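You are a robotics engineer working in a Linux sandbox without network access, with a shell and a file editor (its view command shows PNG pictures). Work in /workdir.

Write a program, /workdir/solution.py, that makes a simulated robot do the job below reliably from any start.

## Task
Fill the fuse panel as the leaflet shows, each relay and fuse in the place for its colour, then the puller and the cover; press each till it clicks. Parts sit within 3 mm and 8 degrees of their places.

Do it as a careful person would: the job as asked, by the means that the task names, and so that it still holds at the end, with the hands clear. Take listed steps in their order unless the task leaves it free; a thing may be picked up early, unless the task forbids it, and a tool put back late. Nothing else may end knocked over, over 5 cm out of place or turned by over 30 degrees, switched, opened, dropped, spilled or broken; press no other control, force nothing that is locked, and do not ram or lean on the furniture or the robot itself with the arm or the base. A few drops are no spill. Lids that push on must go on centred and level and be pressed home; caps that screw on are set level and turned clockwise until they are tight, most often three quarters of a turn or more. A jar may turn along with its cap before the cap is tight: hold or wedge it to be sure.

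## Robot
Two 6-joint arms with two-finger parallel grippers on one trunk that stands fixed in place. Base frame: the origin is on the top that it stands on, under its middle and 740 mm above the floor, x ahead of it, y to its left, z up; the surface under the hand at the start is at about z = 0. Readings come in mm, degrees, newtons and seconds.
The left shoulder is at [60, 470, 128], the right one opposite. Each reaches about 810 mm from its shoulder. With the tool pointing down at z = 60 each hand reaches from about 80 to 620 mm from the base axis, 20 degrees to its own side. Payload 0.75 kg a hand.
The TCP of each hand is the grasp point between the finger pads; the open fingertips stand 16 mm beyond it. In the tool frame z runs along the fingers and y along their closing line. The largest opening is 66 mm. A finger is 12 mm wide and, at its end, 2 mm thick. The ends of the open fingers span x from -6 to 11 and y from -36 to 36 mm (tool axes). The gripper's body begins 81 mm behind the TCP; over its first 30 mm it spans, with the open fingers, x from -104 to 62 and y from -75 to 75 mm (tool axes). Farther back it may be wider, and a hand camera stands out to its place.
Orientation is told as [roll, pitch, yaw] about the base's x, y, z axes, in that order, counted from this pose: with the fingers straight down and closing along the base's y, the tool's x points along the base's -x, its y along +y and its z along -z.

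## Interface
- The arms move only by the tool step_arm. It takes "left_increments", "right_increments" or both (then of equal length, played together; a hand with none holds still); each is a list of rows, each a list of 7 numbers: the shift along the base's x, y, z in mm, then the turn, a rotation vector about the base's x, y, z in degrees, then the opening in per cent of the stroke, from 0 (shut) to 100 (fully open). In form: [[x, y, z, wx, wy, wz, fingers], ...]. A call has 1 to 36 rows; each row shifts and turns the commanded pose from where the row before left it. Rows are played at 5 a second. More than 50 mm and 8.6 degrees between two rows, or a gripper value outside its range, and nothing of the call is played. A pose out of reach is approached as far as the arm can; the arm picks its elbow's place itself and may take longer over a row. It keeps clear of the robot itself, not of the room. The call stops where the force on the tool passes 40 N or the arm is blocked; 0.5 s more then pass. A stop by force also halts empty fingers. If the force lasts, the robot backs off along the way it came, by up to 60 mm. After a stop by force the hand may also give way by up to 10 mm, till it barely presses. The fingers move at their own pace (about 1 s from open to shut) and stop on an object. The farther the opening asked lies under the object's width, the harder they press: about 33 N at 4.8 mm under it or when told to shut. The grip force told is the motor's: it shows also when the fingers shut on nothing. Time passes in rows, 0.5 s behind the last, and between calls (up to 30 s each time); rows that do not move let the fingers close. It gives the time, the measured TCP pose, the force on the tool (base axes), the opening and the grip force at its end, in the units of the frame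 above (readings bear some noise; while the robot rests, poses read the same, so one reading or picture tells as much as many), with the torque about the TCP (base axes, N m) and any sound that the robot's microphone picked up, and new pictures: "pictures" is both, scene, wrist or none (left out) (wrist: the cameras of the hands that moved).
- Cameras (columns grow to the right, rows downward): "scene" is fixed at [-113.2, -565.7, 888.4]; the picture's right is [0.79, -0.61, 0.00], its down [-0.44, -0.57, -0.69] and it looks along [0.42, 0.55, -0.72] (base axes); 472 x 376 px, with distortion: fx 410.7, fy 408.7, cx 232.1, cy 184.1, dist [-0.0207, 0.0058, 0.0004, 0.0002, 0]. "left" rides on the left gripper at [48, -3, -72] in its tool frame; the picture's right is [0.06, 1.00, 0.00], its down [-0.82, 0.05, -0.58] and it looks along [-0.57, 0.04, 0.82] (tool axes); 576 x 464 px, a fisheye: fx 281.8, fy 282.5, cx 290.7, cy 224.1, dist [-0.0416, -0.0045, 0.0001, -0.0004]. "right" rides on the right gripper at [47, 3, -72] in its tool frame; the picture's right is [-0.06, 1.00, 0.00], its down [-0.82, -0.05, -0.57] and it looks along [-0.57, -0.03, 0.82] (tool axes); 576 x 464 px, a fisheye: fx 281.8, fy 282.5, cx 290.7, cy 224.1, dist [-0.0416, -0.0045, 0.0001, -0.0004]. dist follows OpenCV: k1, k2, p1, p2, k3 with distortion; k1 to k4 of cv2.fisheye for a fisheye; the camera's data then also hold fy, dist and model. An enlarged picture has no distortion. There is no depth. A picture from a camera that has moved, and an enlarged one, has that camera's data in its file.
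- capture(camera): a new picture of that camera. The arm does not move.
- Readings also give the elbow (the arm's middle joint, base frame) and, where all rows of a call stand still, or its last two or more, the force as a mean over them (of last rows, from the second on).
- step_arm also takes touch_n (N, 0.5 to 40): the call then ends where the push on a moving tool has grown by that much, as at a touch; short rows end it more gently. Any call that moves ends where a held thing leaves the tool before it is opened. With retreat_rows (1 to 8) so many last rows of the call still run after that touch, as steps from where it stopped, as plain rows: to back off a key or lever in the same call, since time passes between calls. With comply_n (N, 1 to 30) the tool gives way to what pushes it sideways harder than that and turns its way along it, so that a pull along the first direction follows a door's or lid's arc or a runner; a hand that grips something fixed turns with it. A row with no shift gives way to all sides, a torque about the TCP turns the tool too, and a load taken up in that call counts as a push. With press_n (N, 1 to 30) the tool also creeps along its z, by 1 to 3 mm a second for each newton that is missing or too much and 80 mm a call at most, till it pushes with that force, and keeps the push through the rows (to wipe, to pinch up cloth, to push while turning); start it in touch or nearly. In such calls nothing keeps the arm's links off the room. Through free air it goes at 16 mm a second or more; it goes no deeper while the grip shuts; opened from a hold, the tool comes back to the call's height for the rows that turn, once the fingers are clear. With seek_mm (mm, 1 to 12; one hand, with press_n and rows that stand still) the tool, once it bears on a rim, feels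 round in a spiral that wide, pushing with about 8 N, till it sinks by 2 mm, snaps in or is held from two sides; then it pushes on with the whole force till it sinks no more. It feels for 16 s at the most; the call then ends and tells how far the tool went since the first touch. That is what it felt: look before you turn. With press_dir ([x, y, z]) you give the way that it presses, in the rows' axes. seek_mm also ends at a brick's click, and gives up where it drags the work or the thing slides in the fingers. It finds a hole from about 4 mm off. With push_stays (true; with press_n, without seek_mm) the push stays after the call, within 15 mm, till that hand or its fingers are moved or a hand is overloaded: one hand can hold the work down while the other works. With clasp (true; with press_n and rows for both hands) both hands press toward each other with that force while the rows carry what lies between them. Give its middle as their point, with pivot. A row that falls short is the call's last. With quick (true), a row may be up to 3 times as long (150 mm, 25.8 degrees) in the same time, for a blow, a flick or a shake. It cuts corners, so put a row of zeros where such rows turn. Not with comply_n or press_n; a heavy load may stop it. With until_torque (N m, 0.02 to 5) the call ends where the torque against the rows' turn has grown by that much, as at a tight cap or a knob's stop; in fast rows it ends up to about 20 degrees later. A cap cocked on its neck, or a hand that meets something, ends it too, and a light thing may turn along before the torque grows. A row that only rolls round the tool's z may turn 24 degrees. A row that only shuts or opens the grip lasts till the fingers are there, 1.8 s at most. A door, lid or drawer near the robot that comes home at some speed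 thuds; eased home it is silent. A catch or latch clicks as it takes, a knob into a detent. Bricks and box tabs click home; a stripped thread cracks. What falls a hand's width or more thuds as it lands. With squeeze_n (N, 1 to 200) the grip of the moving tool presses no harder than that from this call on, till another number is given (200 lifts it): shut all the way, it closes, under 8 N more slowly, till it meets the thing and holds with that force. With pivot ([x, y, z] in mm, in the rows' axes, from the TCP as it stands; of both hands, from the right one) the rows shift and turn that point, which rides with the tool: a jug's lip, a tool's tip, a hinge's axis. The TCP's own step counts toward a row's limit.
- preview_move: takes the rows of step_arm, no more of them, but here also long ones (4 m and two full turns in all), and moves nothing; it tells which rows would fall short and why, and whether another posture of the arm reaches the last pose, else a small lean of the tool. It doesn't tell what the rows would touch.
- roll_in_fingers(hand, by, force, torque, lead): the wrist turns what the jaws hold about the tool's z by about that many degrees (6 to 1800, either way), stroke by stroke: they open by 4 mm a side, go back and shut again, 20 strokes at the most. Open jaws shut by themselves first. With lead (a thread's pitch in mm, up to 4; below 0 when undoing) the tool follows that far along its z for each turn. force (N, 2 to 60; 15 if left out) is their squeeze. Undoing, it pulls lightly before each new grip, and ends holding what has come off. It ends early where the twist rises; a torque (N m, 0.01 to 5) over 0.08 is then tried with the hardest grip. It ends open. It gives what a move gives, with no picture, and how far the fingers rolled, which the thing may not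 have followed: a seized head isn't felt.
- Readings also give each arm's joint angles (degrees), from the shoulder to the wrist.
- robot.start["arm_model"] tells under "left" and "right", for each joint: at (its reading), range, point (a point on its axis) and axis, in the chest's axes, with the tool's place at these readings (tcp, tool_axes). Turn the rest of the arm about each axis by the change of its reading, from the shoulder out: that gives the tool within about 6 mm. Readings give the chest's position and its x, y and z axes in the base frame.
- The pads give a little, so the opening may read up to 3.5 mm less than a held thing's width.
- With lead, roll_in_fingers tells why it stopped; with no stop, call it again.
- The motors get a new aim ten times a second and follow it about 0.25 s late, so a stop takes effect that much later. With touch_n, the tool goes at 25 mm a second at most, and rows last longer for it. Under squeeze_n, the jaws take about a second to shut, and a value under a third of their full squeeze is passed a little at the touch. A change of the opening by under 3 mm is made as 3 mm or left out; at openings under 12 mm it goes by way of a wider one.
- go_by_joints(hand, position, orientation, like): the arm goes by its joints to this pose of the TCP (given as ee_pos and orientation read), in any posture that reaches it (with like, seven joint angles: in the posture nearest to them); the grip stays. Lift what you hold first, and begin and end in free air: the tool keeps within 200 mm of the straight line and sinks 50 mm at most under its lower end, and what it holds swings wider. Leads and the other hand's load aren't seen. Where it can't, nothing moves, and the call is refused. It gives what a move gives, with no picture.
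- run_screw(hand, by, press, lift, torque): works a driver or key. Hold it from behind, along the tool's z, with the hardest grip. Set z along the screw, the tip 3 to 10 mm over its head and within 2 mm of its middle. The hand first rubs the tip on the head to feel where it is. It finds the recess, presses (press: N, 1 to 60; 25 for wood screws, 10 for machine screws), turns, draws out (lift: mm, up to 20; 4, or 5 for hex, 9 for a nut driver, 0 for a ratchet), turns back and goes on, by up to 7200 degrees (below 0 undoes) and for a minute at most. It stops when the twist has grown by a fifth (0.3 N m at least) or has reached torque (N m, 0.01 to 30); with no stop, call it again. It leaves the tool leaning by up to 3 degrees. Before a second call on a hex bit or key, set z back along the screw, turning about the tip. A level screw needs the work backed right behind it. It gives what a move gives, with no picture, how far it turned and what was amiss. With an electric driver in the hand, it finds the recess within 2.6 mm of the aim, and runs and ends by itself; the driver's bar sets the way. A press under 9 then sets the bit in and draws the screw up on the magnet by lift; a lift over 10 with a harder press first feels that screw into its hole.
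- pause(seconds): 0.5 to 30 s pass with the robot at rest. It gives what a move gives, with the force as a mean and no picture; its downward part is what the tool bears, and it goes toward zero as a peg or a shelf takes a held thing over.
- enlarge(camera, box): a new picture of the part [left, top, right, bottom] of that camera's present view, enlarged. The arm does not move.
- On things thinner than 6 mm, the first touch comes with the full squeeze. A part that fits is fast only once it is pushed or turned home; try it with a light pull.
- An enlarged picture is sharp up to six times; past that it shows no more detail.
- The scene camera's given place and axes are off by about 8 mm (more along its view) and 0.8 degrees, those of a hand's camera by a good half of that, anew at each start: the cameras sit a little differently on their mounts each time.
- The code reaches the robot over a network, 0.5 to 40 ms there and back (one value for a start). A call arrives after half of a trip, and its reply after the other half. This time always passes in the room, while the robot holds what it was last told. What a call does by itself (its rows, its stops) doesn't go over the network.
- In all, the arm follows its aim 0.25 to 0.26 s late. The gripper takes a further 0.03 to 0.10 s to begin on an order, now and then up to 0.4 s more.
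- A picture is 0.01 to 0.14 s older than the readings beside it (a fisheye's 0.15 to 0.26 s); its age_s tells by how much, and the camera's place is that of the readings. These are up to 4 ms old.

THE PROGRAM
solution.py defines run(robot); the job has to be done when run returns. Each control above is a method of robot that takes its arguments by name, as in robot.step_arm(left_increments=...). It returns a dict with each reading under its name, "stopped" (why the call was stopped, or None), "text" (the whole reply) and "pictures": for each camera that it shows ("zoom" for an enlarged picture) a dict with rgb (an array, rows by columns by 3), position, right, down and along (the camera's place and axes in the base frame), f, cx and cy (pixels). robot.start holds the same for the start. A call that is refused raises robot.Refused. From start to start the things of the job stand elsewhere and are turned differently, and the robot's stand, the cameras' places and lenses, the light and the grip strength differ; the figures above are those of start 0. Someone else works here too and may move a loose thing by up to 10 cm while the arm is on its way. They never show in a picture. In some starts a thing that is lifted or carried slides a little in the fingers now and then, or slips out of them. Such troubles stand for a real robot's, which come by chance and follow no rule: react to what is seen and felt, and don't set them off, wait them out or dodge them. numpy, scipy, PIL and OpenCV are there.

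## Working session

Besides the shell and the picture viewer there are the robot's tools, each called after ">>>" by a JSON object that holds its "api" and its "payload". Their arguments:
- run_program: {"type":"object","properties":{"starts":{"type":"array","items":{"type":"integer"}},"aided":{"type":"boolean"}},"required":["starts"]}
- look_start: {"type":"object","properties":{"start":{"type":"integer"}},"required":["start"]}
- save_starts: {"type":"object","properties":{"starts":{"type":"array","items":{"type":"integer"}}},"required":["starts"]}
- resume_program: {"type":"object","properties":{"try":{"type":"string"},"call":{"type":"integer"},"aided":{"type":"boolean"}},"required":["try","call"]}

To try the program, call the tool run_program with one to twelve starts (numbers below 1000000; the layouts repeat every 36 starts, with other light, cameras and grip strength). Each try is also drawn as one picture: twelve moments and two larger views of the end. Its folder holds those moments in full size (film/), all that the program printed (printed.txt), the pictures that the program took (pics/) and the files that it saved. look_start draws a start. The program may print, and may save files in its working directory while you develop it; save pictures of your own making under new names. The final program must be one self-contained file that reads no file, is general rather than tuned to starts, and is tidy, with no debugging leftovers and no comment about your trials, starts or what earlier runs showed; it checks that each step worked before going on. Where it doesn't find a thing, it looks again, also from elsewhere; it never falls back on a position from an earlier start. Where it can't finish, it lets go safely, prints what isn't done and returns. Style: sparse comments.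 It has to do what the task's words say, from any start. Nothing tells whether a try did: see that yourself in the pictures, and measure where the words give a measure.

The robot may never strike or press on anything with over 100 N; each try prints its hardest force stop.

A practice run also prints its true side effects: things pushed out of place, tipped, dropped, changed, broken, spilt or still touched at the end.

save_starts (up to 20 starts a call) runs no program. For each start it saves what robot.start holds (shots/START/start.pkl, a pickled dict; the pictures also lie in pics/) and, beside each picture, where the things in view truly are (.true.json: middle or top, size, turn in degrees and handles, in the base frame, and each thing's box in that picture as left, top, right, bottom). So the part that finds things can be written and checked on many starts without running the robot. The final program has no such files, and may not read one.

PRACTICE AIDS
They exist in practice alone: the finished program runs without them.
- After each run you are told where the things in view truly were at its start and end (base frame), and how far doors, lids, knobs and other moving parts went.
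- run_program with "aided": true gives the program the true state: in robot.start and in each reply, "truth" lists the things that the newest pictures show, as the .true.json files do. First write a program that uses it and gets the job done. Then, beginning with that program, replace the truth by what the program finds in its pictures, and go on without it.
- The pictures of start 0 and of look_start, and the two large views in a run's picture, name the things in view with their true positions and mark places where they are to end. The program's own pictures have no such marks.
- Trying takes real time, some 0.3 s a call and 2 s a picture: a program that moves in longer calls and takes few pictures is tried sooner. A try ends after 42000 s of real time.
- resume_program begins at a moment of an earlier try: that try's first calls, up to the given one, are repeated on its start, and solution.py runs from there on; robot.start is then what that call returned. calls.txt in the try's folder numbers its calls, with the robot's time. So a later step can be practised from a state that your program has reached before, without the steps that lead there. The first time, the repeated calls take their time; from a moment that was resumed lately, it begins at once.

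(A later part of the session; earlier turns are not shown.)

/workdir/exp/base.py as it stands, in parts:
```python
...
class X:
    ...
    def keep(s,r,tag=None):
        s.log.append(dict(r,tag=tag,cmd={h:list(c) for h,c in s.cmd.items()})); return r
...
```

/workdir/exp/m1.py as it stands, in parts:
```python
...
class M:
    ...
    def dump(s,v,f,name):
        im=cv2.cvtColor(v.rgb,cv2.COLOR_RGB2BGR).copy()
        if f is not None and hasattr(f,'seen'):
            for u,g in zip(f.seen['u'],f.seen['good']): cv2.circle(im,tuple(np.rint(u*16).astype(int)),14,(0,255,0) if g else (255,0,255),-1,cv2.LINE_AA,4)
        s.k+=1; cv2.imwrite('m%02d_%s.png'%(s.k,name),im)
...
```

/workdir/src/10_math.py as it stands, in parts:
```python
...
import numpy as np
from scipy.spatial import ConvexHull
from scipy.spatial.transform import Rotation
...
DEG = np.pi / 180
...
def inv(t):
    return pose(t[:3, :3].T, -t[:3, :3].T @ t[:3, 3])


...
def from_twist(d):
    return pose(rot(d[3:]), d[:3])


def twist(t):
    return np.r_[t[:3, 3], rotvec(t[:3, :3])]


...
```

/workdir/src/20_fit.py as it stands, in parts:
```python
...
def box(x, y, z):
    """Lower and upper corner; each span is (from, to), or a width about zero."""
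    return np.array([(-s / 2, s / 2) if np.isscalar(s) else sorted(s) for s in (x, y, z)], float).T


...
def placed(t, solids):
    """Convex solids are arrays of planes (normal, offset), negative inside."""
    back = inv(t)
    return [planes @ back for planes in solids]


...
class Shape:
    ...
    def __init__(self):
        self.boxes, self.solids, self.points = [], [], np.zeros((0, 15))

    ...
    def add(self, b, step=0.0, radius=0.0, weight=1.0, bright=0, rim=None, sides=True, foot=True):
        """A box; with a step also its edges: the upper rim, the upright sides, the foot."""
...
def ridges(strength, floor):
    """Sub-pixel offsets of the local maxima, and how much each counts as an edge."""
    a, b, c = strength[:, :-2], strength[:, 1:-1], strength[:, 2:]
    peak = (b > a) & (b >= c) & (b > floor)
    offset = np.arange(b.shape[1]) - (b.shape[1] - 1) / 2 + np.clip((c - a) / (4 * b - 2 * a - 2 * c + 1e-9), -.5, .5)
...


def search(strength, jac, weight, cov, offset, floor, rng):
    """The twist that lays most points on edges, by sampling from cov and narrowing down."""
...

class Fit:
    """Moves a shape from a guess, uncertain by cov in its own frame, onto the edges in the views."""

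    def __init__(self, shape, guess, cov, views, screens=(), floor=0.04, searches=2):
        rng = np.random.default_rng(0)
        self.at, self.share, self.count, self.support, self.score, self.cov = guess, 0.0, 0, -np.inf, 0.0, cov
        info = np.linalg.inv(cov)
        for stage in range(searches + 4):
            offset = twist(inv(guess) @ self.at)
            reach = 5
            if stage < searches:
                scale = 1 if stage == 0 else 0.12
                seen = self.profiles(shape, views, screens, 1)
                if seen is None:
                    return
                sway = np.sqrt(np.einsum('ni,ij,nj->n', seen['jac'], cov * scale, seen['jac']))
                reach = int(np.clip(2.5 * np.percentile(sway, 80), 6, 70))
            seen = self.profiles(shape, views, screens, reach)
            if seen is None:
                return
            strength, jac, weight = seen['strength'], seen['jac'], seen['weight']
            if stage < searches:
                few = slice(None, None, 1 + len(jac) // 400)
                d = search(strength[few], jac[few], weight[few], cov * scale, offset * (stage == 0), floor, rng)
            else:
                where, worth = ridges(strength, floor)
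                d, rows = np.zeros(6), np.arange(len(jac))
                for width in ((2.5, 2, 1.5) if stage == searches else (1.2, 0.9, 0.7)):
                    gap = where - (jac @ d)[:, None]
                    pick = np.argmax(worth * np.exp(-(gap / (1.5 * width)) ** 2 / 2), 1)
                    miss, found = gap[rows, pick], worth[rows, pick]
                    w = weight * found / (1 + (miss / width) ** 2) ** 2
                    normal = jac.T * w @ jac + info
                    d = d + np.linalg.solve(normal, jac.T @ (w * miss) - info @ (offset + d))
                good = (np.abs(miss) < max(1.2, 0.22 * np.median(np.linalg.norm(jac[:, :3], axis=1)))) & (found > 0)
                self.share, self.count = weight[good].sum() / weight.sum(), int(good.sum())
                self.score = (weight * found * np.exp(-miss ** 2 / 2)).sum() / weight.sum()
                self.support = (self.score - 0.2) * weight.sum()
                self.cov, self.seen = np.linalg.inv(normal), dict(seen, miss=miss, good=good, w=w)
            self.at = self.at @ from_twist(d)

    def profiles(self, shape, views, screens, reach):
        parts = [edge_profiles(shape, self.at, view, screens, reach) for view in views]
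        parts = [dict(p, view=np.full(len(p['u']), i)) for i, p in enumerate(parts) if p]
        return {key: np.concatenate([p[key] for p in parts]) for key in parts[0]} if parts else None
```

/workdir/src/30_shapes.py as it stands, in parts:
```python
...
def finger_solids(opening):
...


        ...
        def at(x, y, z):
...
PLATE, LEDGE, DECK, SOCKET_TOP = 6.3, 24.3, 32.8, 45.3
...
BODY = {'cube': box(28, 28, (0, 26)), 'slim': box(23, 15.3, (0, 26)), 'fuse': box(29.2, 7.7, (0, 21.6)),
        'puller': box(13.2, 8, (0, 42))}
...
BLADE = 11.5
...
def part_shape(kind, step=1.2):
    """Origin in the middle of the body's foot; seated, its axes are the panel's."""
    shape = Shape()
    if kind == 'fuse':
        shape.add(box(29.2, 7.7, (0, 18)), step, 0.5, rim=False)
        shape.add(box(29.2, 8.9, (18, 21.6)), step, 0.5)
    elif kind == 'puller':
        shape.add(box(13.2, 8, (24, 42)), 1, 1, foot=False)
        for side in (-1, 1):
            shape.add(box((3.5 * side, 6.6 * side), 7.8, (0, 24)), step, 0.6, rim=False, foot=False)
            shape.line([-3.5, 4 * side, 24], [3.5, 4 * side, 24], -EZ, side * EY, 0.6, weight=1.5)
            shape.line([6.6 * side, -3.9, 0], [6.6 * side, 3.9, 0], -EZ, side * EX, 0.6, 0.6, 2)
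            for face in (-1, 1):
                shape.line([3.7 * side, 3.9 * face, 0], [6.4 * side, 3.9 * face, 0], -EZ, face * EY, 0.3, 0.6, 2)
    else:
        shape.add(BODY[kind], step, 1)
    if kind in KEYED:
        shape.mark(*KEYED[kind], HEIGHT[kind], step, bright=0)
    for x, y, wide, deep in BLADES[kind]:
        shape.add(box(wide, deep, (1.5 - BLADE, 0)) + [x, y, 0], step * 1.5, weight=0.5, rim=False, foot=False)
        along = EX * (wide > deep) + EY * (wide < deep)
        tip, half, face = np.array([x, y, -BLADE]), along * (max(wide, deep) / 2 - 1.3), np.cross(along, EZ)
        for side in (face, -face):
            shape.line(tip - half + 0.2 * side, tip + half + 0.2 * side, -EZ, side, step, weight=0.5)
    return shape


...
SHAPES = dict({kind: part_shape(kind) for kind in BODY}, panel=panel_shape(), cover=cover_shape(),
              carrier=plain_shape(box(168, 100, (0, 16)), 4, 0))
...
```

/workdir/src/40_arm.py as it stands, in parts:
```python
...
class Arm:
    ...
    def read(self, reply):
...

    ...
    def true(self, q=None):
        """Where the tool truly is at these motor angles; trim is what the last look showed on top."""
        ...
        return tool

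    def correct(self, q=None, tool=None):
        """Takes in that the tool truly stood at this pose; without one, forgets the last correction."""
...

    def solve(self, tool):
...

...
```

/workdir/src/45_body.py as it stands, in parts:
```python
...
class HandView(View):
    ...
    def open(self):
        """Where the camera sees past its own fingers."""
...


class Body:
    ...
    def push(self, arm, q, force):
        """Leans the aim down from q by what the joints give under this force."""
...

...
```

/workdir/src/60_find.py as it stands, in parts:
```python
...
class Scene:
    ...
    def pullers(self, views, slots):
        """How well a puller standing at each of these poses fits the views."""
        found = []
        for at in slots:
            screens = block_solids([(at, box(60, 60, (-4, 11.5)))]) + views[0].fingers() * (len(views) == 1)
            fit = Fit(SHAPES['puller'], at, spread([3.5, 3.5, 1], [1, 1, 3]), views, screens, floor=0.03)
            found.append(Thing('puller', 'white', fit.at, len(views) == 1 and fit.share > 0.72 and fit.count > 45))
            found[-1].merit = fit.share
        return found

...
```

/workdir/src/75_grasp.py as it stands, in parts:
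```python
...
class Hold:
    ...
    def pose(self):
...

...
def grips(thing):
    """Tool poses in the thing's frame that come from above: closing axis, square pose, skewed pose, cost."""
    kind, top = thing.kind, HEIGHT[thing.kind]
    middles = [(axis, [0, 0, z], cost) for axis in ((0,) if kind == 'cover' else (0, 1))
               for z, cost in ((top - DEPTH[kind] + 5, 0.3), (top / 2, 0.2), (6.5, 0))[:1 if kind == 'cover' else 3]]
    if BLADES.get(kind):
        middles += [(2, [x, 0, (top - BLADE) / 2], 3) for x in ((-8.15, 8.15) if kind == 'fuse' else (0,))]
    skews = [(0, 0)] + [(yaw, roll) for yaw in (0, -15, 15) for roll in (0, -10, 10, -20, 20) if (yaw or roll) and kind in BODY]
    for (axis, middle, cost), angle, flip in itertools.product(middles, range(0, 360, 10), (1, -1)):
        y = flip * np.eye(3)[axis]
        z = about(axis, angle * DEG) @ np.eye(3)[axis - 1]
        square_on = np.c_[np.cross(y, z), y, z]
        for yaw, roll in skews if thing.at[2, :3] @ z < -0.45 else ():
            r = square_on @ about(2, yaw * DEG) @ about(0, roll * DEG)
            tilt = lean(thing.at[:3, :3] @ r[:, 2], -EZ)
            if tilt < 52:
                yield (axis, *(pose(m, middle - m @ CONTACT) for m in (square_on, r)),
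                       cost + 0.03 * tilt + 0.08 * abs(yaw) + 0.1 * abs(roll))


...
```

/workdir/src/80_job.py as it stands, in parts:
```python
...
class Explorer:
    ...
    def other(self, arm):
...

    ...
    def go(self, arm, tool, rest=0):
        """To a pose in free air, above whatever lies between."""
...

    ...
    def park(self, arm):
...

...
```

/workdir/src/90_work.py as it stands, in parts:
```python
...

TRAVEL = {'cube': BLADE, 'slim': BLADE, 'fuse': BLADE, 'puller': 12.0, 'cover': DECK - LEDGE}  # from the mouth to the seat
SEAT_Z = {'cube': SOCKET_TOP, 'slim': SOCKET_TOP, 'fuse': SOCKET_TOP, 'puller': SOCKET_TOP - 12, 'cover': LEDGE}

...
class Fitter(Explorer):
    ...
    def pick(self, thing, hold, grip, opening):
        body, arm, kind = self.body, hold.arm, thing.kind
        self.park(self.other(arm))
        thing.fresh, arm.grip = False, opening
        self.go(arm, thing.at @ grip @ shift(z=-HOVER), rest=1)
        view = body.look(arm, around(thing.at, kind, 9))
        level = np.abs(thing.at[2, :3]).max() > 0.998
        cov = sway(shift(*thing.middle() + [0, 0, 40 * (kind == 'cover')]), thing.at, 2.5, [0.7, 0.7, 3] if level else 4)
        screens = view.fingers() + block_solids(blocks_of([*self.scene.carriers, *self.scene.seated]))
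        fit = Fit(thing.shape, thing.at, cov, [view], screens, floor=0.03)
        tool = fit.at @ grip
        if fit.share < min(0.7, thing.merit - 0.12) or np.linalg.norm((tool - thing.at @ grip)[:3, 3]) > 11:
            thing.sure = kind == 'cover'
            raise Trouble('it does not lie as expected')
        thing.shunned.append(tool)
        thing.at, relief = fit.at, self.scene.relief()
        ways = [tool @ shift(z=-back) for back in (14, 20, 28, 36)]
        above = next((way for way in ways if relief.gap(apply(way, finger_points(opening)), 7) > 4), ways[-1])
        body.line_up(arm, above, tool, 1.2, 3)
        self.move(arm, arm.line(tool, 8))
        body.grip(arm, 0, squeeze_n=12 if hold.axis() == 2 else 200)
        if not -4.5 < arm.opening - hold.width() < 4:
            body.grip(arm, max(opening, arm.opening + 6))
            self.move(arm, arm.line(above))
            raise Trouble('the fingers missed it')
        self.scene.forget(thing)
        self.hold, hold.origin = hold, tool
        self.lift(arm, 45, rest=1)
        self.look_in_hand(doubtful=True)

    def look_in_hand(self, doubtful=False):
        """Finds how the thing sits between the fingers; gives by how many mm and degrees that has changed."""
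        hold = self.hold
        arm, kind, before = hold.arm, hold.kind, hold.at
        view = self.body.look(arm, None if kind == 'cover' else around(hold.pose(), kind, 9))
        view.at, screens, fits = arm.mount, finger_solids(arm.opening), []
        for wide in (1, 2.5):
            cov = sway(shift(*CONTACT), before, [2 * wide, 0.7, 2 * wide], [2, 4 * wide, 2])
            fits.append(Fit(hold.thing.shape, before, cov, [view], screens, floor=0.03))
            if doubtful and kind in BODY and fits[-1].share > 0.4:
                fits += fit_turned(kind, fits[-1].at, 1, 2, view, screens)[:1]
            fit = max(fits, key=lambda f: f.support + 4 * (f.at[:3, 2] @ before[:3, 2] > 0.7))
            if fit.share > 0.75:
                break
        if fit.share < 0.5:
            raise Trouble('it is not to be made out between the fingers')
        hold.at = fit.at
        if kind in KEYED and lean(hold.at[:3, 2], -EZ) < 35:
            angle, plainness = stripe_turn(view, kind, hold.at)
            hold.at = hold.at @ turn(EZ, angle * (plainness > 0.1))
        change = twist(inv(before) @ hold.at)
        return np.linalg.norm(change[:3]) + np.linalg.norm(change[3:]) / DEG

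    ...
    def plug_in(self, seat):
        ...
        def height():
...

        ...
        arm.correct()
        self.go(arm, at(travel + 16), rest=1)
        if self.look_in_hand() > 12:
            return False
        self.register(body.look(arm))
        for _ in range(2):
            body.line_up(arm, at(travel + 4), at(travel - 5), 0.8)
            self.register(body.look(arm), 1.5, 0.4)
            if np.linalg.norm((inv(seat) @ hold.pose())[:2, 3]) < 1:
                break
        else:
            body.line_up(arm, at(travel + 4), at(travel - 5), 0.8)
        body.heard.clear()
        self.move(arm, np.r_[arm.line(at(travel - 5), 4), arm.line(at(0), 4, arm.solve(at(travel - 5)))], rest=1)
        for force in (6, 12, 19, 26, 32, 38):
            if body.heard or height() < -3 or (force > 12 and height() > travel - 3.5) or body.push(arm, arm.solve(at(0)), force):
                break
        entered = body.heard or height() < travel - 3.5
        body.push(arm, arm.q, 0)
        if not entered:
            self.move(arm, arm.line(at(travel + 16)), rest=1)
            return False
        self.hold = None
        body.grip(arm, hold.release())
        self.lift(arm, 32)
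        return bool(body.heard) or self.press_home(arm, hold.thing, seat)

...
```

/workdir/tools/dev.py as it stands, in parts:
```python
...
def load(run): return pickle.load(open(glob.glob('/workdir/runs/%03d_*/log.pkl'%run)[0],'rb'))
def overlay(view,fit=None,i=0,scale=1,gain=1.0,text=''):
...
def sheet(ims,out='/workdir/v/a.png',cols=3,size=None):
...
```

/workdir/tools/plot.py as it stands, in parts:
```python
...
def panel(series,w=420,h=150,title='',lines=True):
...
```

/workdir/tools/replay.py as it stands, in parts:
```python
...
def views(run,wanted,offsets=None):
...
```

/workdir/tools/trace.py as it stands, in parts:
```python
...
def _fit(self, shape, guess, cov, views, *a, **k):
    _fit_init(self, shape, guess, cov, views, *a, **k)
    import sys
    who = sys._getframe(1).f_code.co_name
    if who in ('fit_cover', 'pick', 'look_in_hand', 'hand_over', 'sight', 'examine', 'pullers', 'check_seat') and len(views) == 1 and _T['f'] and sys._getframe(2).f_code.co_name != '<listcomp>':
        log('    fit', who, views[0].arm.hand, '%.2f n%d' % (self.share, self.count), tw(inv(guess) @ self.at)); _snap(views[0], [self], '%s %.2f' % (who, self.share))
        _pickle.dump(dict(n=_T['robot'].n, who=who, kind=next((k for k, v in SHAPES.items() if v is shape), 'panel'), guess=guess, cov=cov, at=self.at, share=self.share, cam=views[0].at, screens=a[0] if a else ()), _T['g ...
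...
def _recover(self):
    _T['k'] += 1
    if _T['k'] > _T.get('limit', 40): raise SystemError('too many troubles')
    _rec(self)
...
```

```bash
cd /workdir && sed -n '/INSTALL 0/,$p' runs/021_start13/trace.txt | grep -v "fit_cover\|fit sight\|seen\|examine" | tail -n +20| cut -c1-130 | head -75; echo; sed -n '/INSTALL 0/,$p' runs/021_start11/trace.txt | grep -v "fit_cover\|fit sight\|seen\|examine" | cut -c1-130 | head -50
```

```text
[114]     fit pullers right 0.29 n12 [ 4.2 -0.1 -0.1  0.   0.2 -0.9]
[117]     fit pullers right 0.59 n61 [-3.3  0.1 -0.3 -0.  -0.1 -0.4]
[126]     fit pullers right 0.51 n76 [ 0.4  6.1 -0.5 -1.   0.3 -0.4]
[130]   pick white[422, -221, 23]0.51 right axis 1 open+10 tilt 2 skew 0
[132]     fit pick right 0.76 n58 [-2.5 -6.9 -5.5 -1.3 -0.1  1.1]
[134]     line_up [-0.6 -0.7 -0.1]
[136]     grip right 0.0 7.2 32.8 [2.3 1.3 4.2]
[138]     fit look_in_hand right 0.68 n93 [-5.6 -0.5 -1.5 -1.5  6.  -0.2]
[138]     fit look_in_hand right 0.70 n96 [-5.7  2.6 -2.3  3.7  4.8  0.5]
[138] TROUBLE it sits badly in the fingers
[138]   recover
[139]   set down [ 423.5 -226.1   36.8]
[148]     fit pullers right 0.00 n0 [0. 0. 0. 0. 0. 0.]
[167] survey 10 [312.7 -16.8  -0.   -0.   -0.   -0.4] [array([ 0.9, -0.6,  0.7, -3. , -0.4,  0.7]), array([-0.8, -0.9,  1.1,  1.4,
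[177]     fit pullers right 0.89 n34 [-0.5  0.4 -0.2 -0.  -0.  -0.1]
[181]     fit pullers left 0.34 n13 [ 0.1  4.1 -0.  -0.2  0.  -0.7]
[184]     fit pullers left 0.34 n13 [ 0.   1.5 -0.  -0.1  0.   1.3]
[191]     fit pullers right 0.49 n20 [ 0.2  4.7  0.  -0.3  0.  -1.3]
[194]     fit pullers right 0.57 n59 [-2.1 -1.7 -0.2 -0.7 -0.1 -0.7]
[203]     fit pullers right 0.50 n71 [-0.1  6.9 -0.6 -1.1  0.1  0.3]
[209]   pick white[312, -344, 21]0.52 right axis 0 open+10 tilt 0 skew 0
[211]     fit pick right 0.32 n27 [-0.6 -4.7 -1.1 -0.1  0.1  2.1]
[211] TROUBLE it does not lie as expected
[211]   recover
[247] survey 10 [312.7 -16.8  -0.   -0.   -0.   -0.4] [array([ 0.9, -0.6,  0.7, -3. , -0.4,  0.7]), array([-0.8, -0.9,  1.1,  1.4,
[250]     fit pullers right 0.89 n34 [-0.9 -0.6 -0.1  0.  -0.  -1.3]
[257]     fit pullers left 0.39 n15 [-0.6 -3.1  0.   0.2 -0.   0.1]
[260]     fit pullers left 0.39 n15 [-3.2 -1.8 -0.   0.1 -0.2 -1. ]
[264]     fit pullers right 0.45 n18 [ 5.3  6.  -0.  -0.3  0.3  1.6]
[267]     fit pullers right 0.59 n61 [-2.3 -0.4 -0.2 -0.3 -0.1 -0.3]
[276]     fit pullers right 0.51 n70 [ 1.6  3.6 -0.2 -0.2 -0.1 -0.2]
[276]   pick white[424, -223, 23]0.51 right axis 1 open+10 tilt 1 skew 0
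[279]     fit pick right 0.80 n36 [ 3.8 -2.8 -6.8  0.3  0.1  0.2]
[283]     line_up [-0.4 -0.   0. ]
[285]     grip right 0.0 7.2 33.1 [1.3 1.5 6.3]
[287]     fit look_in_hand right 0.61 n62 [-5.8 -0.3 -0.8 -0.2  3.2  1.2]
[287]     fit look_in_hand right 0.71 n77 [-3.8  0.4  0.3  0.7 -5.6 -0.3]
[287]   plug in right axis 1 depth 18.7 yaw 6
[290]     fit look_in_hand right 0.65 n72 [2.  0.6 0.  0.5 0.1 0.1]
[290]     fit look_in_hand right 0.75 n88 [ 6.4  0.3  2.8  0.1 -5.  -0.3]
[297]     line_up [-0.5  0.1 -0.4]
[301]     push 6 [ 0.1 -1.2 -1.4  0.   0.  -0.1] [1.4 1.6 2. ] [] 
[302]     push 12 [-2.3 -4.  -7.9 -0.8  0.8 -0.2] [ 0.1 -1.5  4.4] [] 
[303]     push 0 [-1.7 -3.2 -7.9 -0.7  0.6 -0.2] [1.7 2.3 1.5] [] 
[305]   press home
[306]     grip right 0.0 0.0 24.4 [ 2.7  4.9 -1.8]
[308]     line_up [ 0.4  0.7 -0.3]
[310]     push 12 [ 6.5 -3.9 12.1 -1.6  1.8 -0.2] [1.6 1.8 2.9] [] 
[311]     push 20 [ 3.2 -6.8  3.5 -2.4  2.6 -0.4] [-0.2 -1.5  3.7] [] 
[312]     push 26 [ 3.2 -6.8  3.4 -2.4  2.6 -0.4] [ 0.6  0.3 11.3] [] 
[313]     push 32 [ 3.  -6.8  3.4 -2.3  2.8 -0.4] [ 0.1 -2.4 15.2] [] 
[314]     push 37 [ 3.  -6.6  3.3 -2.2  2.9 -0.5] [ 3.   2.6 21.2] [] 
[315]     push 44 [ 2.9 -6.7  3.3 -2.2  3.  -0.5] [ 1.1 -1.  25.9] [] 
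[316]     push 52 [ 2.7 -6.4  3.2 -1.9  3.3 -0.8] [ 1.5 -0.3 32.4] [] 
[317]     push 0 [ 2.8 -6.6  3.6 -1.9  3.3 -0.8] [0.  0.5 2.4] [] 
[318] TROUBLE it did not click
[318]   recover
[326] TROUBLE there is no way to take it
[326]   recover
[331] TROUBLE there is no way to take it
[331]   recover
[331] END real=458

[34] INSTALL 0 ('puller', 'white', 28, -85) t=57 real=56 wait=50
[37]     fit pullers right 1.00 n42 [-0.3  0.4  0.2 -0.   0.1  0.7]
[41]     fit pullers left 0.38 n15 [ 0.5 -0.5 -0.   0.   0.   0.8]
[44]     fit pullers left 0.37 n14 [ 4.2 -1.8  0.1  0.1  0.2 -0.1]
[48]     fit pullers right 0.90 n100 [-0.9 -0.3  0.1 -0.8 -0.3 -0.3]
[48]   pick white[325, -190, 26]0.90 right axis 1 open+10 tilt 1 skew 0
[51]     fit pick right 0.93 n65 [ 2.4  0.4  4.9  0.7 -0.1  0.7]
[53]     line_up [-0.9  0.1  0.3]
[55]     grip right 0.0 6.9 33.6 [0.4 1.6 5.2]
[57]     fit look_in_hand right 0.93 n101 [-2.4  0.2 -3.8  0.1  1.  -0.5]
[57] TROUBLE it sits badly in the fingers
[57]   recover
[58]   set down [ 323.6 -189.8   49.9]
[68]     fit pullers right 0.00 n0 [0. 0. 0. 0. 0. 0.]
[71]     fit pullers right 0.43 n18 [ 8.5  1.8 -0.1 -0.1  0.5 -0.3]
[90] survey 10 [317.2  36.2  -0.    0.   -0.   -0.5] [array([ 1.1, -1. ,  0.9, -2.6, -1. , -0.6]), array([-2.1, -1. ,  1. ,  4.9, 
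[97]     fit pullers right 1.00 n42 [ 0.3  0.4  0.5 -0.  -0.1  0.2]
[114]     fit pullers right 0.22 n10 [ 1.  -2.5 -0.   0.1  0.1  0.5]
[118]     fit pullers left 0.37 n14 [ 2.5  3.3  0.  -0.2  0.1 -0.6]
[122]     fit pullers right 0.89 n95 [ 0.5 -0.5  0.6 -0.5  0.1 -1.5]
[122]   pick white[326, -191, 24]0.89 right axis 1 open+10 tilt 1 skew 0
[125]     fit pick right 0.94 n76 [-0.   0.7  6.2  0.6 -0.   0.9]
[127]     line_up [-0.7  0.1 -0.1]
[129]     grip right 0.0 6.9 33.1 [-1.5  0.9  3.9]
[131]     fit look_in_hand right 0.94 n106 [-0.6  0.  -2.5 -0.2 -1.2 -0.9]
[131] TROUBLE it sits badly in the fingers
[131]   recover
[132]   set down [ 323.5 -190.9   48.9]
[142]     fit pullers right 0.00 n0 [0. 0. 0. 0. 0. 0.]
[142]   pick white[337, -270, 4]0.89 right axis 0 open+10 tilt 0 skew 0
[144]     fit pick right 0.74 n176 [0.2 1.2 2.3 0.4 0.  0.2]
[146]     line_up [0.5 0.1 0.6]
[148]     grip right 0.0 11.7 32.8 [ 0.1 -2.   6.1]
[150]     fit look_in_hand right 0.76 n136 [-0.   2.8  0.1  4.8  0.4 -0.5]
[150]   set down [201.1   5.3  18.8]
[154]   pick white[194, -2, 4]0.90 left axis 0 open+10 tilt 0 skew 0
[158]     fit pick left 0.56 n97 [-2.3 -1.4 -1.8  0.2  3.2  0. ]
[158] TROUBLE it does not lie as expected
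[158]   recover
[164]   pick white[195, -2, 4]0.74 left axis 0 open+10 tilt 0 skew 0
[167]     fit pick left 0.54 n125 [-1.2 -1.4 -0.7 -0.3  0.8  0.3]
[167] TROUBLE it does not lie as expected
[167]   recover
[177]     fit pullers left 0.34 n13 [-0.  -0.9  0.   0.1  0.   0.9]
[210]   pick white[197, -5, 7]0.65 left axis 1 open+10 tilt 0 skew 0
[213]     fit pick left 0.72 n86 [ 0.4  6.   0.4  5.5  0.  -0.2]
[215]     line_up [ 0.6 -0.3 -0.1]
[217]     grip left 0.0 12.0 33.2 [ 1.1 -3.7 12.2]
[219] TROUBLE the fingers missed it
[219]   recover
```

```bash
cd /workdir && cat >> tools/replay.py <<'E'
def fits(run,keep):
    f=open(f'/workdir/runs/{run}/fits.pks','rb'); L=[]
    while True:
        try: L.append(pickle.load(f))
        except Exception: break
    L=[e for e in L if keep(e)]
    V=views(run,sorted({e['n'] for e in L}))
    import copy
    for e in L: e['view']=copy.copy(V[e['n']]); e['view'].at=e['cam']; e['run']=run
    return L
def tw(t): return twist(t)*[1,1,1,1/DEG,1/DEG,1/DEG]
E
cat > exp/p4.py <<'E'
exec(open('/workdir/tools/replay.py').read())
L=[e for r in ('021_start0','021_start11','021_start13') for e in fits(r,lambda e:e['kind']=='puller' and e['who'] in('pick','look_in_hand'))]
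pickle.dump(L,open('/workdir/exp/pf.pkl','wb'))
ims=[]
for e in L:
    f=Fit(SHAPES['puller'],e['guess'],e['cov'],[e['view']],e['screens'],floor=.03)
    ims.append(overlay(e['view'],f,text='%s %d %.2f'%(e['run'][-2:],e['n'],f.share)))
print([(e['run'][-2:],e['n']) for e in L])
sheet([ims[k] for k in (0,1,3,4,5,6,7,8,9,10,11,12)],'/workdir/v/a.jpg',4,380)
E
python3 exp/p4.py
```

```text
[('t0', 50), ('t0', 56), ('t0', 59), ('11', 51), ('11', 57), ('11', 125), ('11', 131), ('11', 144), ('11', 150), ('11', 158), ('11', 167), ('11', 213), ('11', 230), ('11', 238), ('13', 53), ('13', 59), ('13', 132), ('13', 138), ('13', 138), ('13', 211), ('13', 279), ('13', 287), ('13', 287), ('13', 290), ('13', 290)]
```

View /workdir/v/a.jpg

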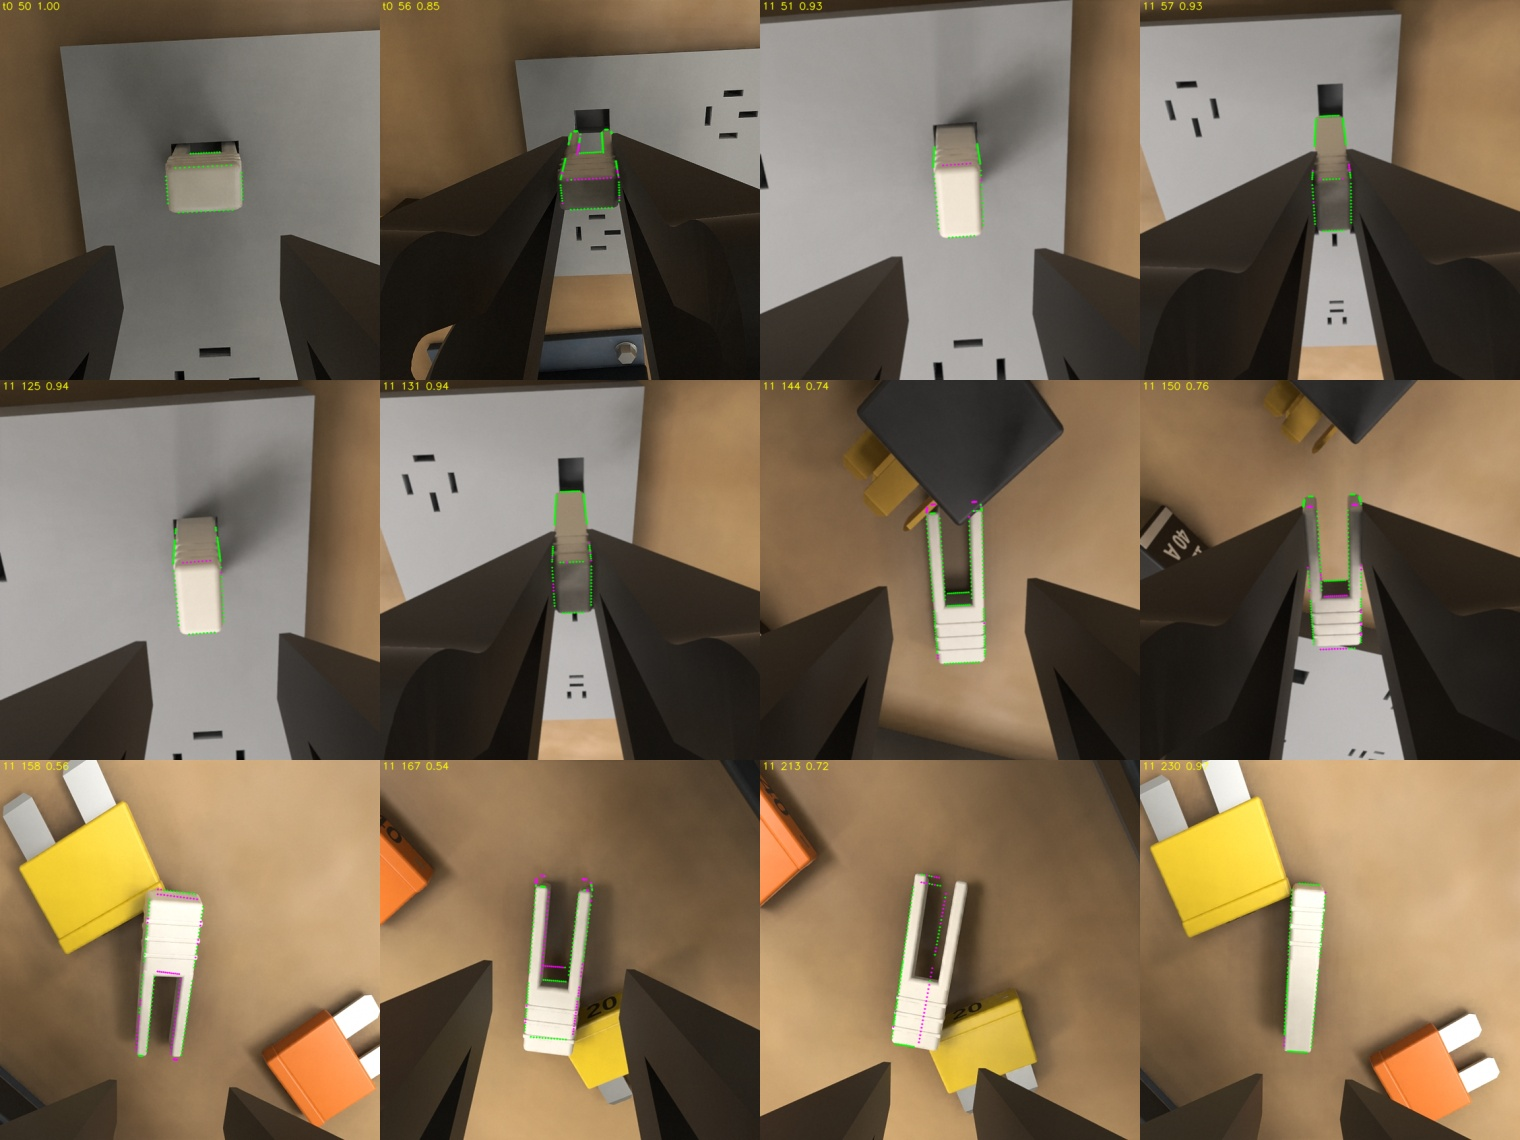

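```bash
cd /workdir && python3 - <<'E'
def sub(f,a,b,n=1):
    s=open(f).read(); assert s.count(a)>=1,(f,a); open(f,'w').write(s.replace(a,b) if n==0 else s.replace(a,b,n))
s=open('src/20_fit.py').read()
i=s.index("                where, worth = ridges(strength, floor)\n                d, rows")
j=s.index("            self.at = self.at @ from_twist(d)")
s=s[:i]+"""                d = self.refine(seen, floor, info, offset, (2.5, 2, 1.5) if stage == searches else (1.2, 0.9, 0.7))
"""+s[j:]
s=s.replace("""            strength, jac, weight = seen['strength'], seen['jac'], seen['weight']
            if stage < searches:
                few = slice(None, None, 1 + len(jac) // 400)
                d = search(strength[few], jac[few], weight[few], cov * scale, offset * (stage == 0), floor, rng)
""","""            if stage < searches:
                few = [seen[key][::1 + len(seen['u']) // 400] for key in ('strength', 'jac', 'weight')]
                d = search(*few, cov * scale, offset * (stage == 0), floor, rng)
""")
s=s.replace("""    def profiles(self, shape""","""    def refine(self, seen, floor, info, offset, widths):
        \"\"\"The twist onto the nearest edges; a seventh unknown lets the whole outline seem a little wider or slimmer.\"\"\"
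        where, worth = ridges(seen['strength'], floor)
        weight, per_mm = seen['weight'], np.linalg.norm(seen['jac'][:, :3], axis=1)
        jac, info, offset = np.c_[seen['jac'], per_mm], block_diag(info, SWELL ** -2), np.r_[offset, 0]
        d, rows = np.r_[np.zeros(6), self.swell], np.arange(len(jac))
        for width in widths:
            gap = where - (jac @ d)[:, None]
            pick = np.argmax(worth * np.exp(-(gap / (1.5 * width)) ** 2 / 2), 1)
            miss, found = gap[rows, pick], worth[rows, pick]
            w = weight * found / (1 + (miss / width) ** 2) ** 2 / (1 + (ROUGH * per_mm) ** 2)
            normal = jac.T * w @ jac + info
            d = d + np.linalg.solve(normal, jac.T @ (w * miss) - info @ (offset + d))
        good = (np.abs(miss) < np.maximum(1.2, 0.22 * per_mm)) & (found > 0)
        self.share, self.count = weight[good].sum() / weight.sum(), int(good.sum())
        self.score = (weight * found * np.exp(-miss ** 2 / 2)).sum() / weight.sum()
        self.support, self.swell = (self.score - 0.2) * weight.sum(), d[6]
        self.cov, self.seen = np.linalg.inv(normal)[:6, :6], dict(seen, good=good)
        return d[:6]

    def profiles(self, shape""")
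s=s.replace("        info = np.linalg.inv(cov)\n        for stage","        info, self.swell = np.linalg.inv(cov), 0.0\n        for stage")
s=s.replace("class Fit:","SWELL, ROUGH = 0.1, 0.2\n\n\nclass Fit:")
open('src/20_fit.py','w').write(s)
sub('src/10_math.py',"from scipy.spatial import","from scipy.linalg import block_diag\nfrom scipy.spatial import")
E
cat > exp/p5.py <<'E'
exec(open('/workdir/tools/replay.py').read())
L=pickle.load(open('/workdir/exp/pf.pkl','rb'))
for SWELL,ROUGH in ((.001,0),(.1,0),(.1,.2),(.15,.4),(.15,.8)):
    print(SWELL,ROUGH)
    for k in (0,1,2,3,5,14):
        e=L[k]; f=Fit(SHAPES['puller'],e['guess'],e['cov'],[e['view']],e['screens'],floor=.03)
        print('  ',e['n'],e['who'],'%.2f'%f.share,tw(inv(e['guess'])@f.at).round(1),'%.2f'%f.swell, 'z %.1f'%f.at[2,3])
E
python3 exp/p5.py
```

```text
0.001 0
   50 pick 1.00 [-0.1 -0.5 -1.8 -0.1  0.  -0.3] -0.00 z 3.0
   56 look_in_hand 0.86 [ 0.3  1.2 -3.3 -2.  -0.9 -0.4] -0.00 z 34.7
   59 look_in_hand 0.83 [-0.1  0.3  0.9 -0.2  0.1  0.1] 0.00 z 33.8
   51 pick 0.93 [ 2.4  0.4  4.9  0.7 -0.1  0.7] 0.00 z 9.9
   125 pick 0.94 [-0.   0.7  6.2  0.6 -0.   0.9] 0.00 z 8.9
   53 pick 0.91 [ 0.8  0.8  4.2  1.4 -0.2  2.4] 0.00 z 9.2
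0.1 0
   50 pick 1.00 [-0.1 -0.6 -1.4 -0.1  0.  -0.3] -0.02 z 3.4
   56 look_in_hand 0.86 [ 0.3  1.  -2.8 -2.  -1.  -0.4] -0.05 z 34.2
   59 look_in_hand 0.82 [-0.1  0.2  0.9 -0.2  0.1  0.1] 0.00 z 33.9
   51 pick 0.92 [ 1.7  0.4  2.9  0.7 -0.1  0.9] 0.09 z 7.9
   125 pick 0.94 [-0.9  0.6  3.9  0.5 -0.1  1.1] 0.10 z 6.6
   53 pick 0.95 [ 1.6  0.8  2.3  1.4 -0.3  2.4] 0.08 z 7.3
0.1 0.2
   50 pick 1.00 [-0.1 -0.6 -1.1 -0.   0.  -0.3] -0.02 z 3.7
   56 look_in_hand 0.84 [ 0.3  0.8 -2.1 -1.8 -1.1 -0.5] -0.07 z 33.6
   59 look_in_hand 0.81 [-0.1  0.2  0.8 -0.2  0.1 -0. ] 0.01 z 34.0
   51 pick 0.85 [ 1.  -0.   1.4  0.1 -0.   0.4] 0.07 z 6.4
   125 pick 0.95 [-1.2  0.6  2.9  0.5 -0.1  0.9] 0.09 z 5.7
   53 pick 0.96 [ 1.6  0.7  2.1  1.3 -0.1  2.5] 0.07 z 7.0
0.15 0.4
   50 pick 1.00 [-0.1 -0.6 -0.6  0.   0.  -0.2] -0.03 z 4.2
   56 look_in_hand 0.78 [ 0.3  0.5 -0.7 -1.4 -0.9 -0.5] -0.09 z 32.3
   59 look_in_hand 0.79 [-0.1  0.2  0.6 -0.1  0.1 -0.1] 0.02 z 34.2
   51 pick 0.92 [ 0.6 -0.1  0.3 -0.   0.  -0.2] 0.05 z 5.3
   125 pick 0.88 [-2.   0.3  1.2 -0.  -0.1  0.5] 0.04 z 3.9
   53 pick 0.84 [ 2.   0.2  1.   0.5  0.1 -0.3] 0.02 z 6.0
0.15 0.8
   50 pick 1.00 [-0.1 -0.7 -0.3  0.1 -0.  -0.1] -0.02 z 4.5
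   56 look_in_hand 0.76 [ 0.1  0.5  0.1 -0.8 -0.4 -0.2] -0.01 z 31.6
   59 look_in_hand 0.80 [-0.1  0.1  0.2 -0.   0.1 -0. ] 0.02 z 34.5
   51 pick 0.93 [ 0.4 -0.  -0.1 -0.   0.  -0.3] 0.01 z 5.0
   125 pick 0.73 [-0.2  0.5 -0.  -0.  -0.   0.1] -0.01 z 2.7
   53 pick 0.80 [ 2.  -0.   0.7  0.   0.1 -0.2] -0.01 z 5.7
```

```bash
cd /workdir && python3 - <<'E'
def sub(f,a,b,n=1):
    s=open(f).read(); assert s.count(a)>=1,(f,a); open(f,'w').write(s.replace(a,b) if n==0 else s.replace(a,b,n))
sub('src/30_shapes.py',"box(13.2, 8, (24, 42)), 1, 1, foot=False","box(13.15, 8.15, (24, 42)), 1, 1, foot=False")
E
sed -i 's/for SWELL,ROUGH in .*/for SWELL,ROUGH in ((.08,.1),(.15,.15),(.3,.15),(.3,.25)):/' exp/p5.py; python3 exp/p5.py
```

```text
0.08 0.1
   50 pick 1.00 [-0.1 -0.5 -1.1  0.2  0.  -0.3] -0.02 z 3.7
   56 look_in_hand 0.85 [ 0.3  1.1 -3.  -1.9 -1.  -0.3] -0.03 z 34.4
   59 look_in_hand 0.82 [-0.1  0.2  0.7 -0.2  0.1 -0.1] 0.00 z 34.1
   51 pick 0.93 [ 0.5 -0.1  0.2 -0.1 -0.   0.1] 0.03 z 5.2
   125 pick 0.88 [-0.5  0.7  2.3  0.6 -0.1  1. ] 0.05 z 5.0
   53 pick 0.95 [1.5 0.8 2.  1.4 0.1 2.7] 0.05 z 7.0
0.15 0.15
   50 pick 1.00 [-0.1 -0.6 -0.8  0.2  0.  -0.3] -0.04 z 4.1
   56 look_in_hand 0.88 [ 0.4  0.7 -1.9 -1.8 -1.2 -0.5] -0.12 z 33.4
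   59 look_in_hand 0.82 [-0.1  0.2  0.6 -0.2  0.1 -0.1] 0.01 z 34.1
   51 pick 0.91 [ 0.4 -0.1 -0.1 -0.  -0.   0.1] 0.05 z 5.0
   125 pick 0.87 [-0.7  0.6  1.3  0.5 -0.1  1. ] 0.09 z 4.0
   53 pick 0.94 [1.8 0.8 1.3 1.4 0.  2.7] 0.08 z 6.3
0.3 0.15
   50 pick 1.00 [-0.1 -0.6 -0.6  0.2  0.  -0.3] -0.05 z 4.3
   56 look_in_hand 0.86 [ 0.4  0.6 -1.4 -1.8 -1.3 -0.5] -0.18 z 33.0
   59 look_in_hand 0.82 [-0.1  0.2  0.6 -0.2  0.1 -0.1] 0.01 z 34.2
   51 pick 0.89 [ 0.3 -0.1 -0.4  0.  -0.   0.1] 0.06 z 4.7
   125 pick 0.88 [-0.9  0.6  0.8  0.5 -0.1  1. ] 0.12 z 3.5
   53 pick 0.95 [2.  0.8 0.9 1.4 0.  2.6] 0.09 z 5.9
0.3 0.25
   50 pick 1.00 [-0.1 -0.6 -0.4  0.2  0.  -0.3] -0.06 z 4.4
   56 look_in_hand 0.86 [ 0.4  0.5 -1.  -1.7 -1.3 -0.6] -0.20 z 32.6
   59 look_in_hand 0.81 [-0.1  0.2  0.5 -0.2  0.1 -0.1] 0.01 z 34.2
   51 pick 0.89 [ 0.4 -0.1 -0.2  0.  -0.   0.1] 0.05 z 4.8
   125 pick 0.84 [-0.4  0.4  0.4  0.1 -0.   0.8] 0.11 z 3.1
   53 pick 0.93 [ 2.   0.7  0.9  1.3 -0.   2.6] 0.10 z 5.9
```

```bash
cd /workdir && python3 - <<'E'
def sub(f,a,b,n=1):
    s=open(f).read(); assert s.count(a)>=1,(f,a); open(f,'w').write(s.replace(a,b) if n==0 else s.replace(a,b,n))
sub('src/20_fit.py',"SWELL, ROUGH = 0.1, 0.2\n\n\n","")
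sub('src/20_fit.py',"def refine(self, seen, floor, info, offset, widths):","def refine(self, seen, floor, info, offset, widths):")
sub('src/20_fit.py',"jac, info, offset = np.c_[seen['jac'], per_mm], block_diag(info, SWELL ** -2), np.r_[offset, 0]","jac, offset = np.c_[seen['jac'], per_mm], np.r_[offset, 0]")
sub('src/20_fit.py',"info, self.swell = np.linalg.inv(cov), 0.0","info, self.swell = block_diag(np.linalg.inv(cov), shape.roughness ** -2), 0.0")
sub('src/20_fit.py',"(ROUGH * per_mm)","(0.1 * per_mm)")
sub('src/20_fit.py',"self.boxes, self.solids, self.points = [], [], np.zeros((0, 15))","self.boxes, self.solids, self.points, self.roughness = [], [], np.zeros((0, 15)), 0.04")
sub('src/30_shapes.py',"        shape.add(box(13.15","        shape.roughness = 0.25\n        shape.add(box(13.15")
sub('src/60_find.py',"fit.count > 45","fit.count > 28")
sub('src/75_grasp.py',"middles = [(axis, [0, 0, z], cost) for","middles = [(axis, [0, 0, z], cost + 1.5 * axis * (kind == 'puller')) for")
sub('src/90_work.py',"""TRAVEL = {'cube': BLADE, 'slim': BLADE, 'fuse': BLADE, 'puller': 12.0, 'cover': DECK - LEDGE}  # from the mouth to the seat
SEAT_Z = {'cube': SOCKET_TOP, 'slim': SOCKET_TOP, 'fuse': SOCKET_TOP, 'puller': SOCKET_TOP - 12, 'cover': LEDGE}""",
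"""TRAVEL = {'cube': BLADE, 'slim': BLADE, 'fuse': BLADE, 'puller': 13.6, 'cover': DECK - LEDGE}  # from the mouth to the seat
SEAT_Z = {'cube': SOCKET_TOP, 'slim': SOCKET_TOP, 'fuse': SOCKET_TOP, 'puller': SOCKET_TOP - 13.6, 'cover': LEDGE}""")
sub('src/90_work.py',"self.look_in_hand(doubtful=True)","self.look_in_hand(doubtful=kind in BODY and (kind != 'puller' or thing.at[2, 2] < 0.9))")
sub('src/90_work.py',"if doubtful and kind in BODY and fits","if doubtful and fits")
sub('src/90_work.py',"""        view.at, screens, fits = arm.mount, finger_solids(arm.opening), []
""","""        view.at, fits = arm.mount, []
        screens = finger_solids(arm.opening) + placed(inv(arm.true()) @ self.scene.panel.at, self.scene.face.solids) * (kind != 'cover')
""")
sub('src/90_work.py',"""            if body.heard or height() < -3 or (force > 12 and height() > travel - 3.5) or body.push(arm, arm.solve(at(0)), force):
                break
        entered = body.heard or height() < travel - 3.5
        body.push(arm, arm.q, 0)
        if not entered:
""","""            if body.heard or height() < -4 or (force > 12 and height() > travel - 3.5) or body.push(arm, arm.solve(at(0)), force):
                break
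        body.push(arm, arm.q, 0)
        if not body.heard and height() < travel - 3.5:
            self.look_in_hand()
        if not body.heard and not (-4.5 < height() < travel - 3.5 and aside() < 3):
""")
sub('src/90_work.py',"""        self.park(self.other(arm))
        arm.correct()
        self.go(arm, at(travel + 16), rest=1)""","""        def aside():
            return np.linalg.norm((inv(seat) @ hold.pose())[:2, 3])

        self.park(self.other(arm))
        arm.correct()
        self.go(arm, at(travel + 16), rest=1)""")
sub('src/90_work.py',"if np.linalg.norm((inv(seat) @ hold.pose())[:2, 3]) < 1:","if aside() < 1:")
sub('tools/trace.py',"sys._getframe(2).f_code.co_name != '<listcomp>'","sys._getframe(2).f_code.co_name != 'find_cover'")
sub('tools/trace.py',"_T.get('limit', 40)","_T.get('limit', 14)")
E
tools/build.sh tools/rec.py tools/trace.py; df -h /workdir | tail -1; du -sh runs/020_start0 runs; free -m | head -2
```

```text
2202 solution.py
/dev/vda        252G  4.0G   78G   5% /
275M	runs/020_start0
2.1G	runs
               total        used        free      shared  buff/cache   available
Mem:            3984         349        3100          13         763        3635
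```

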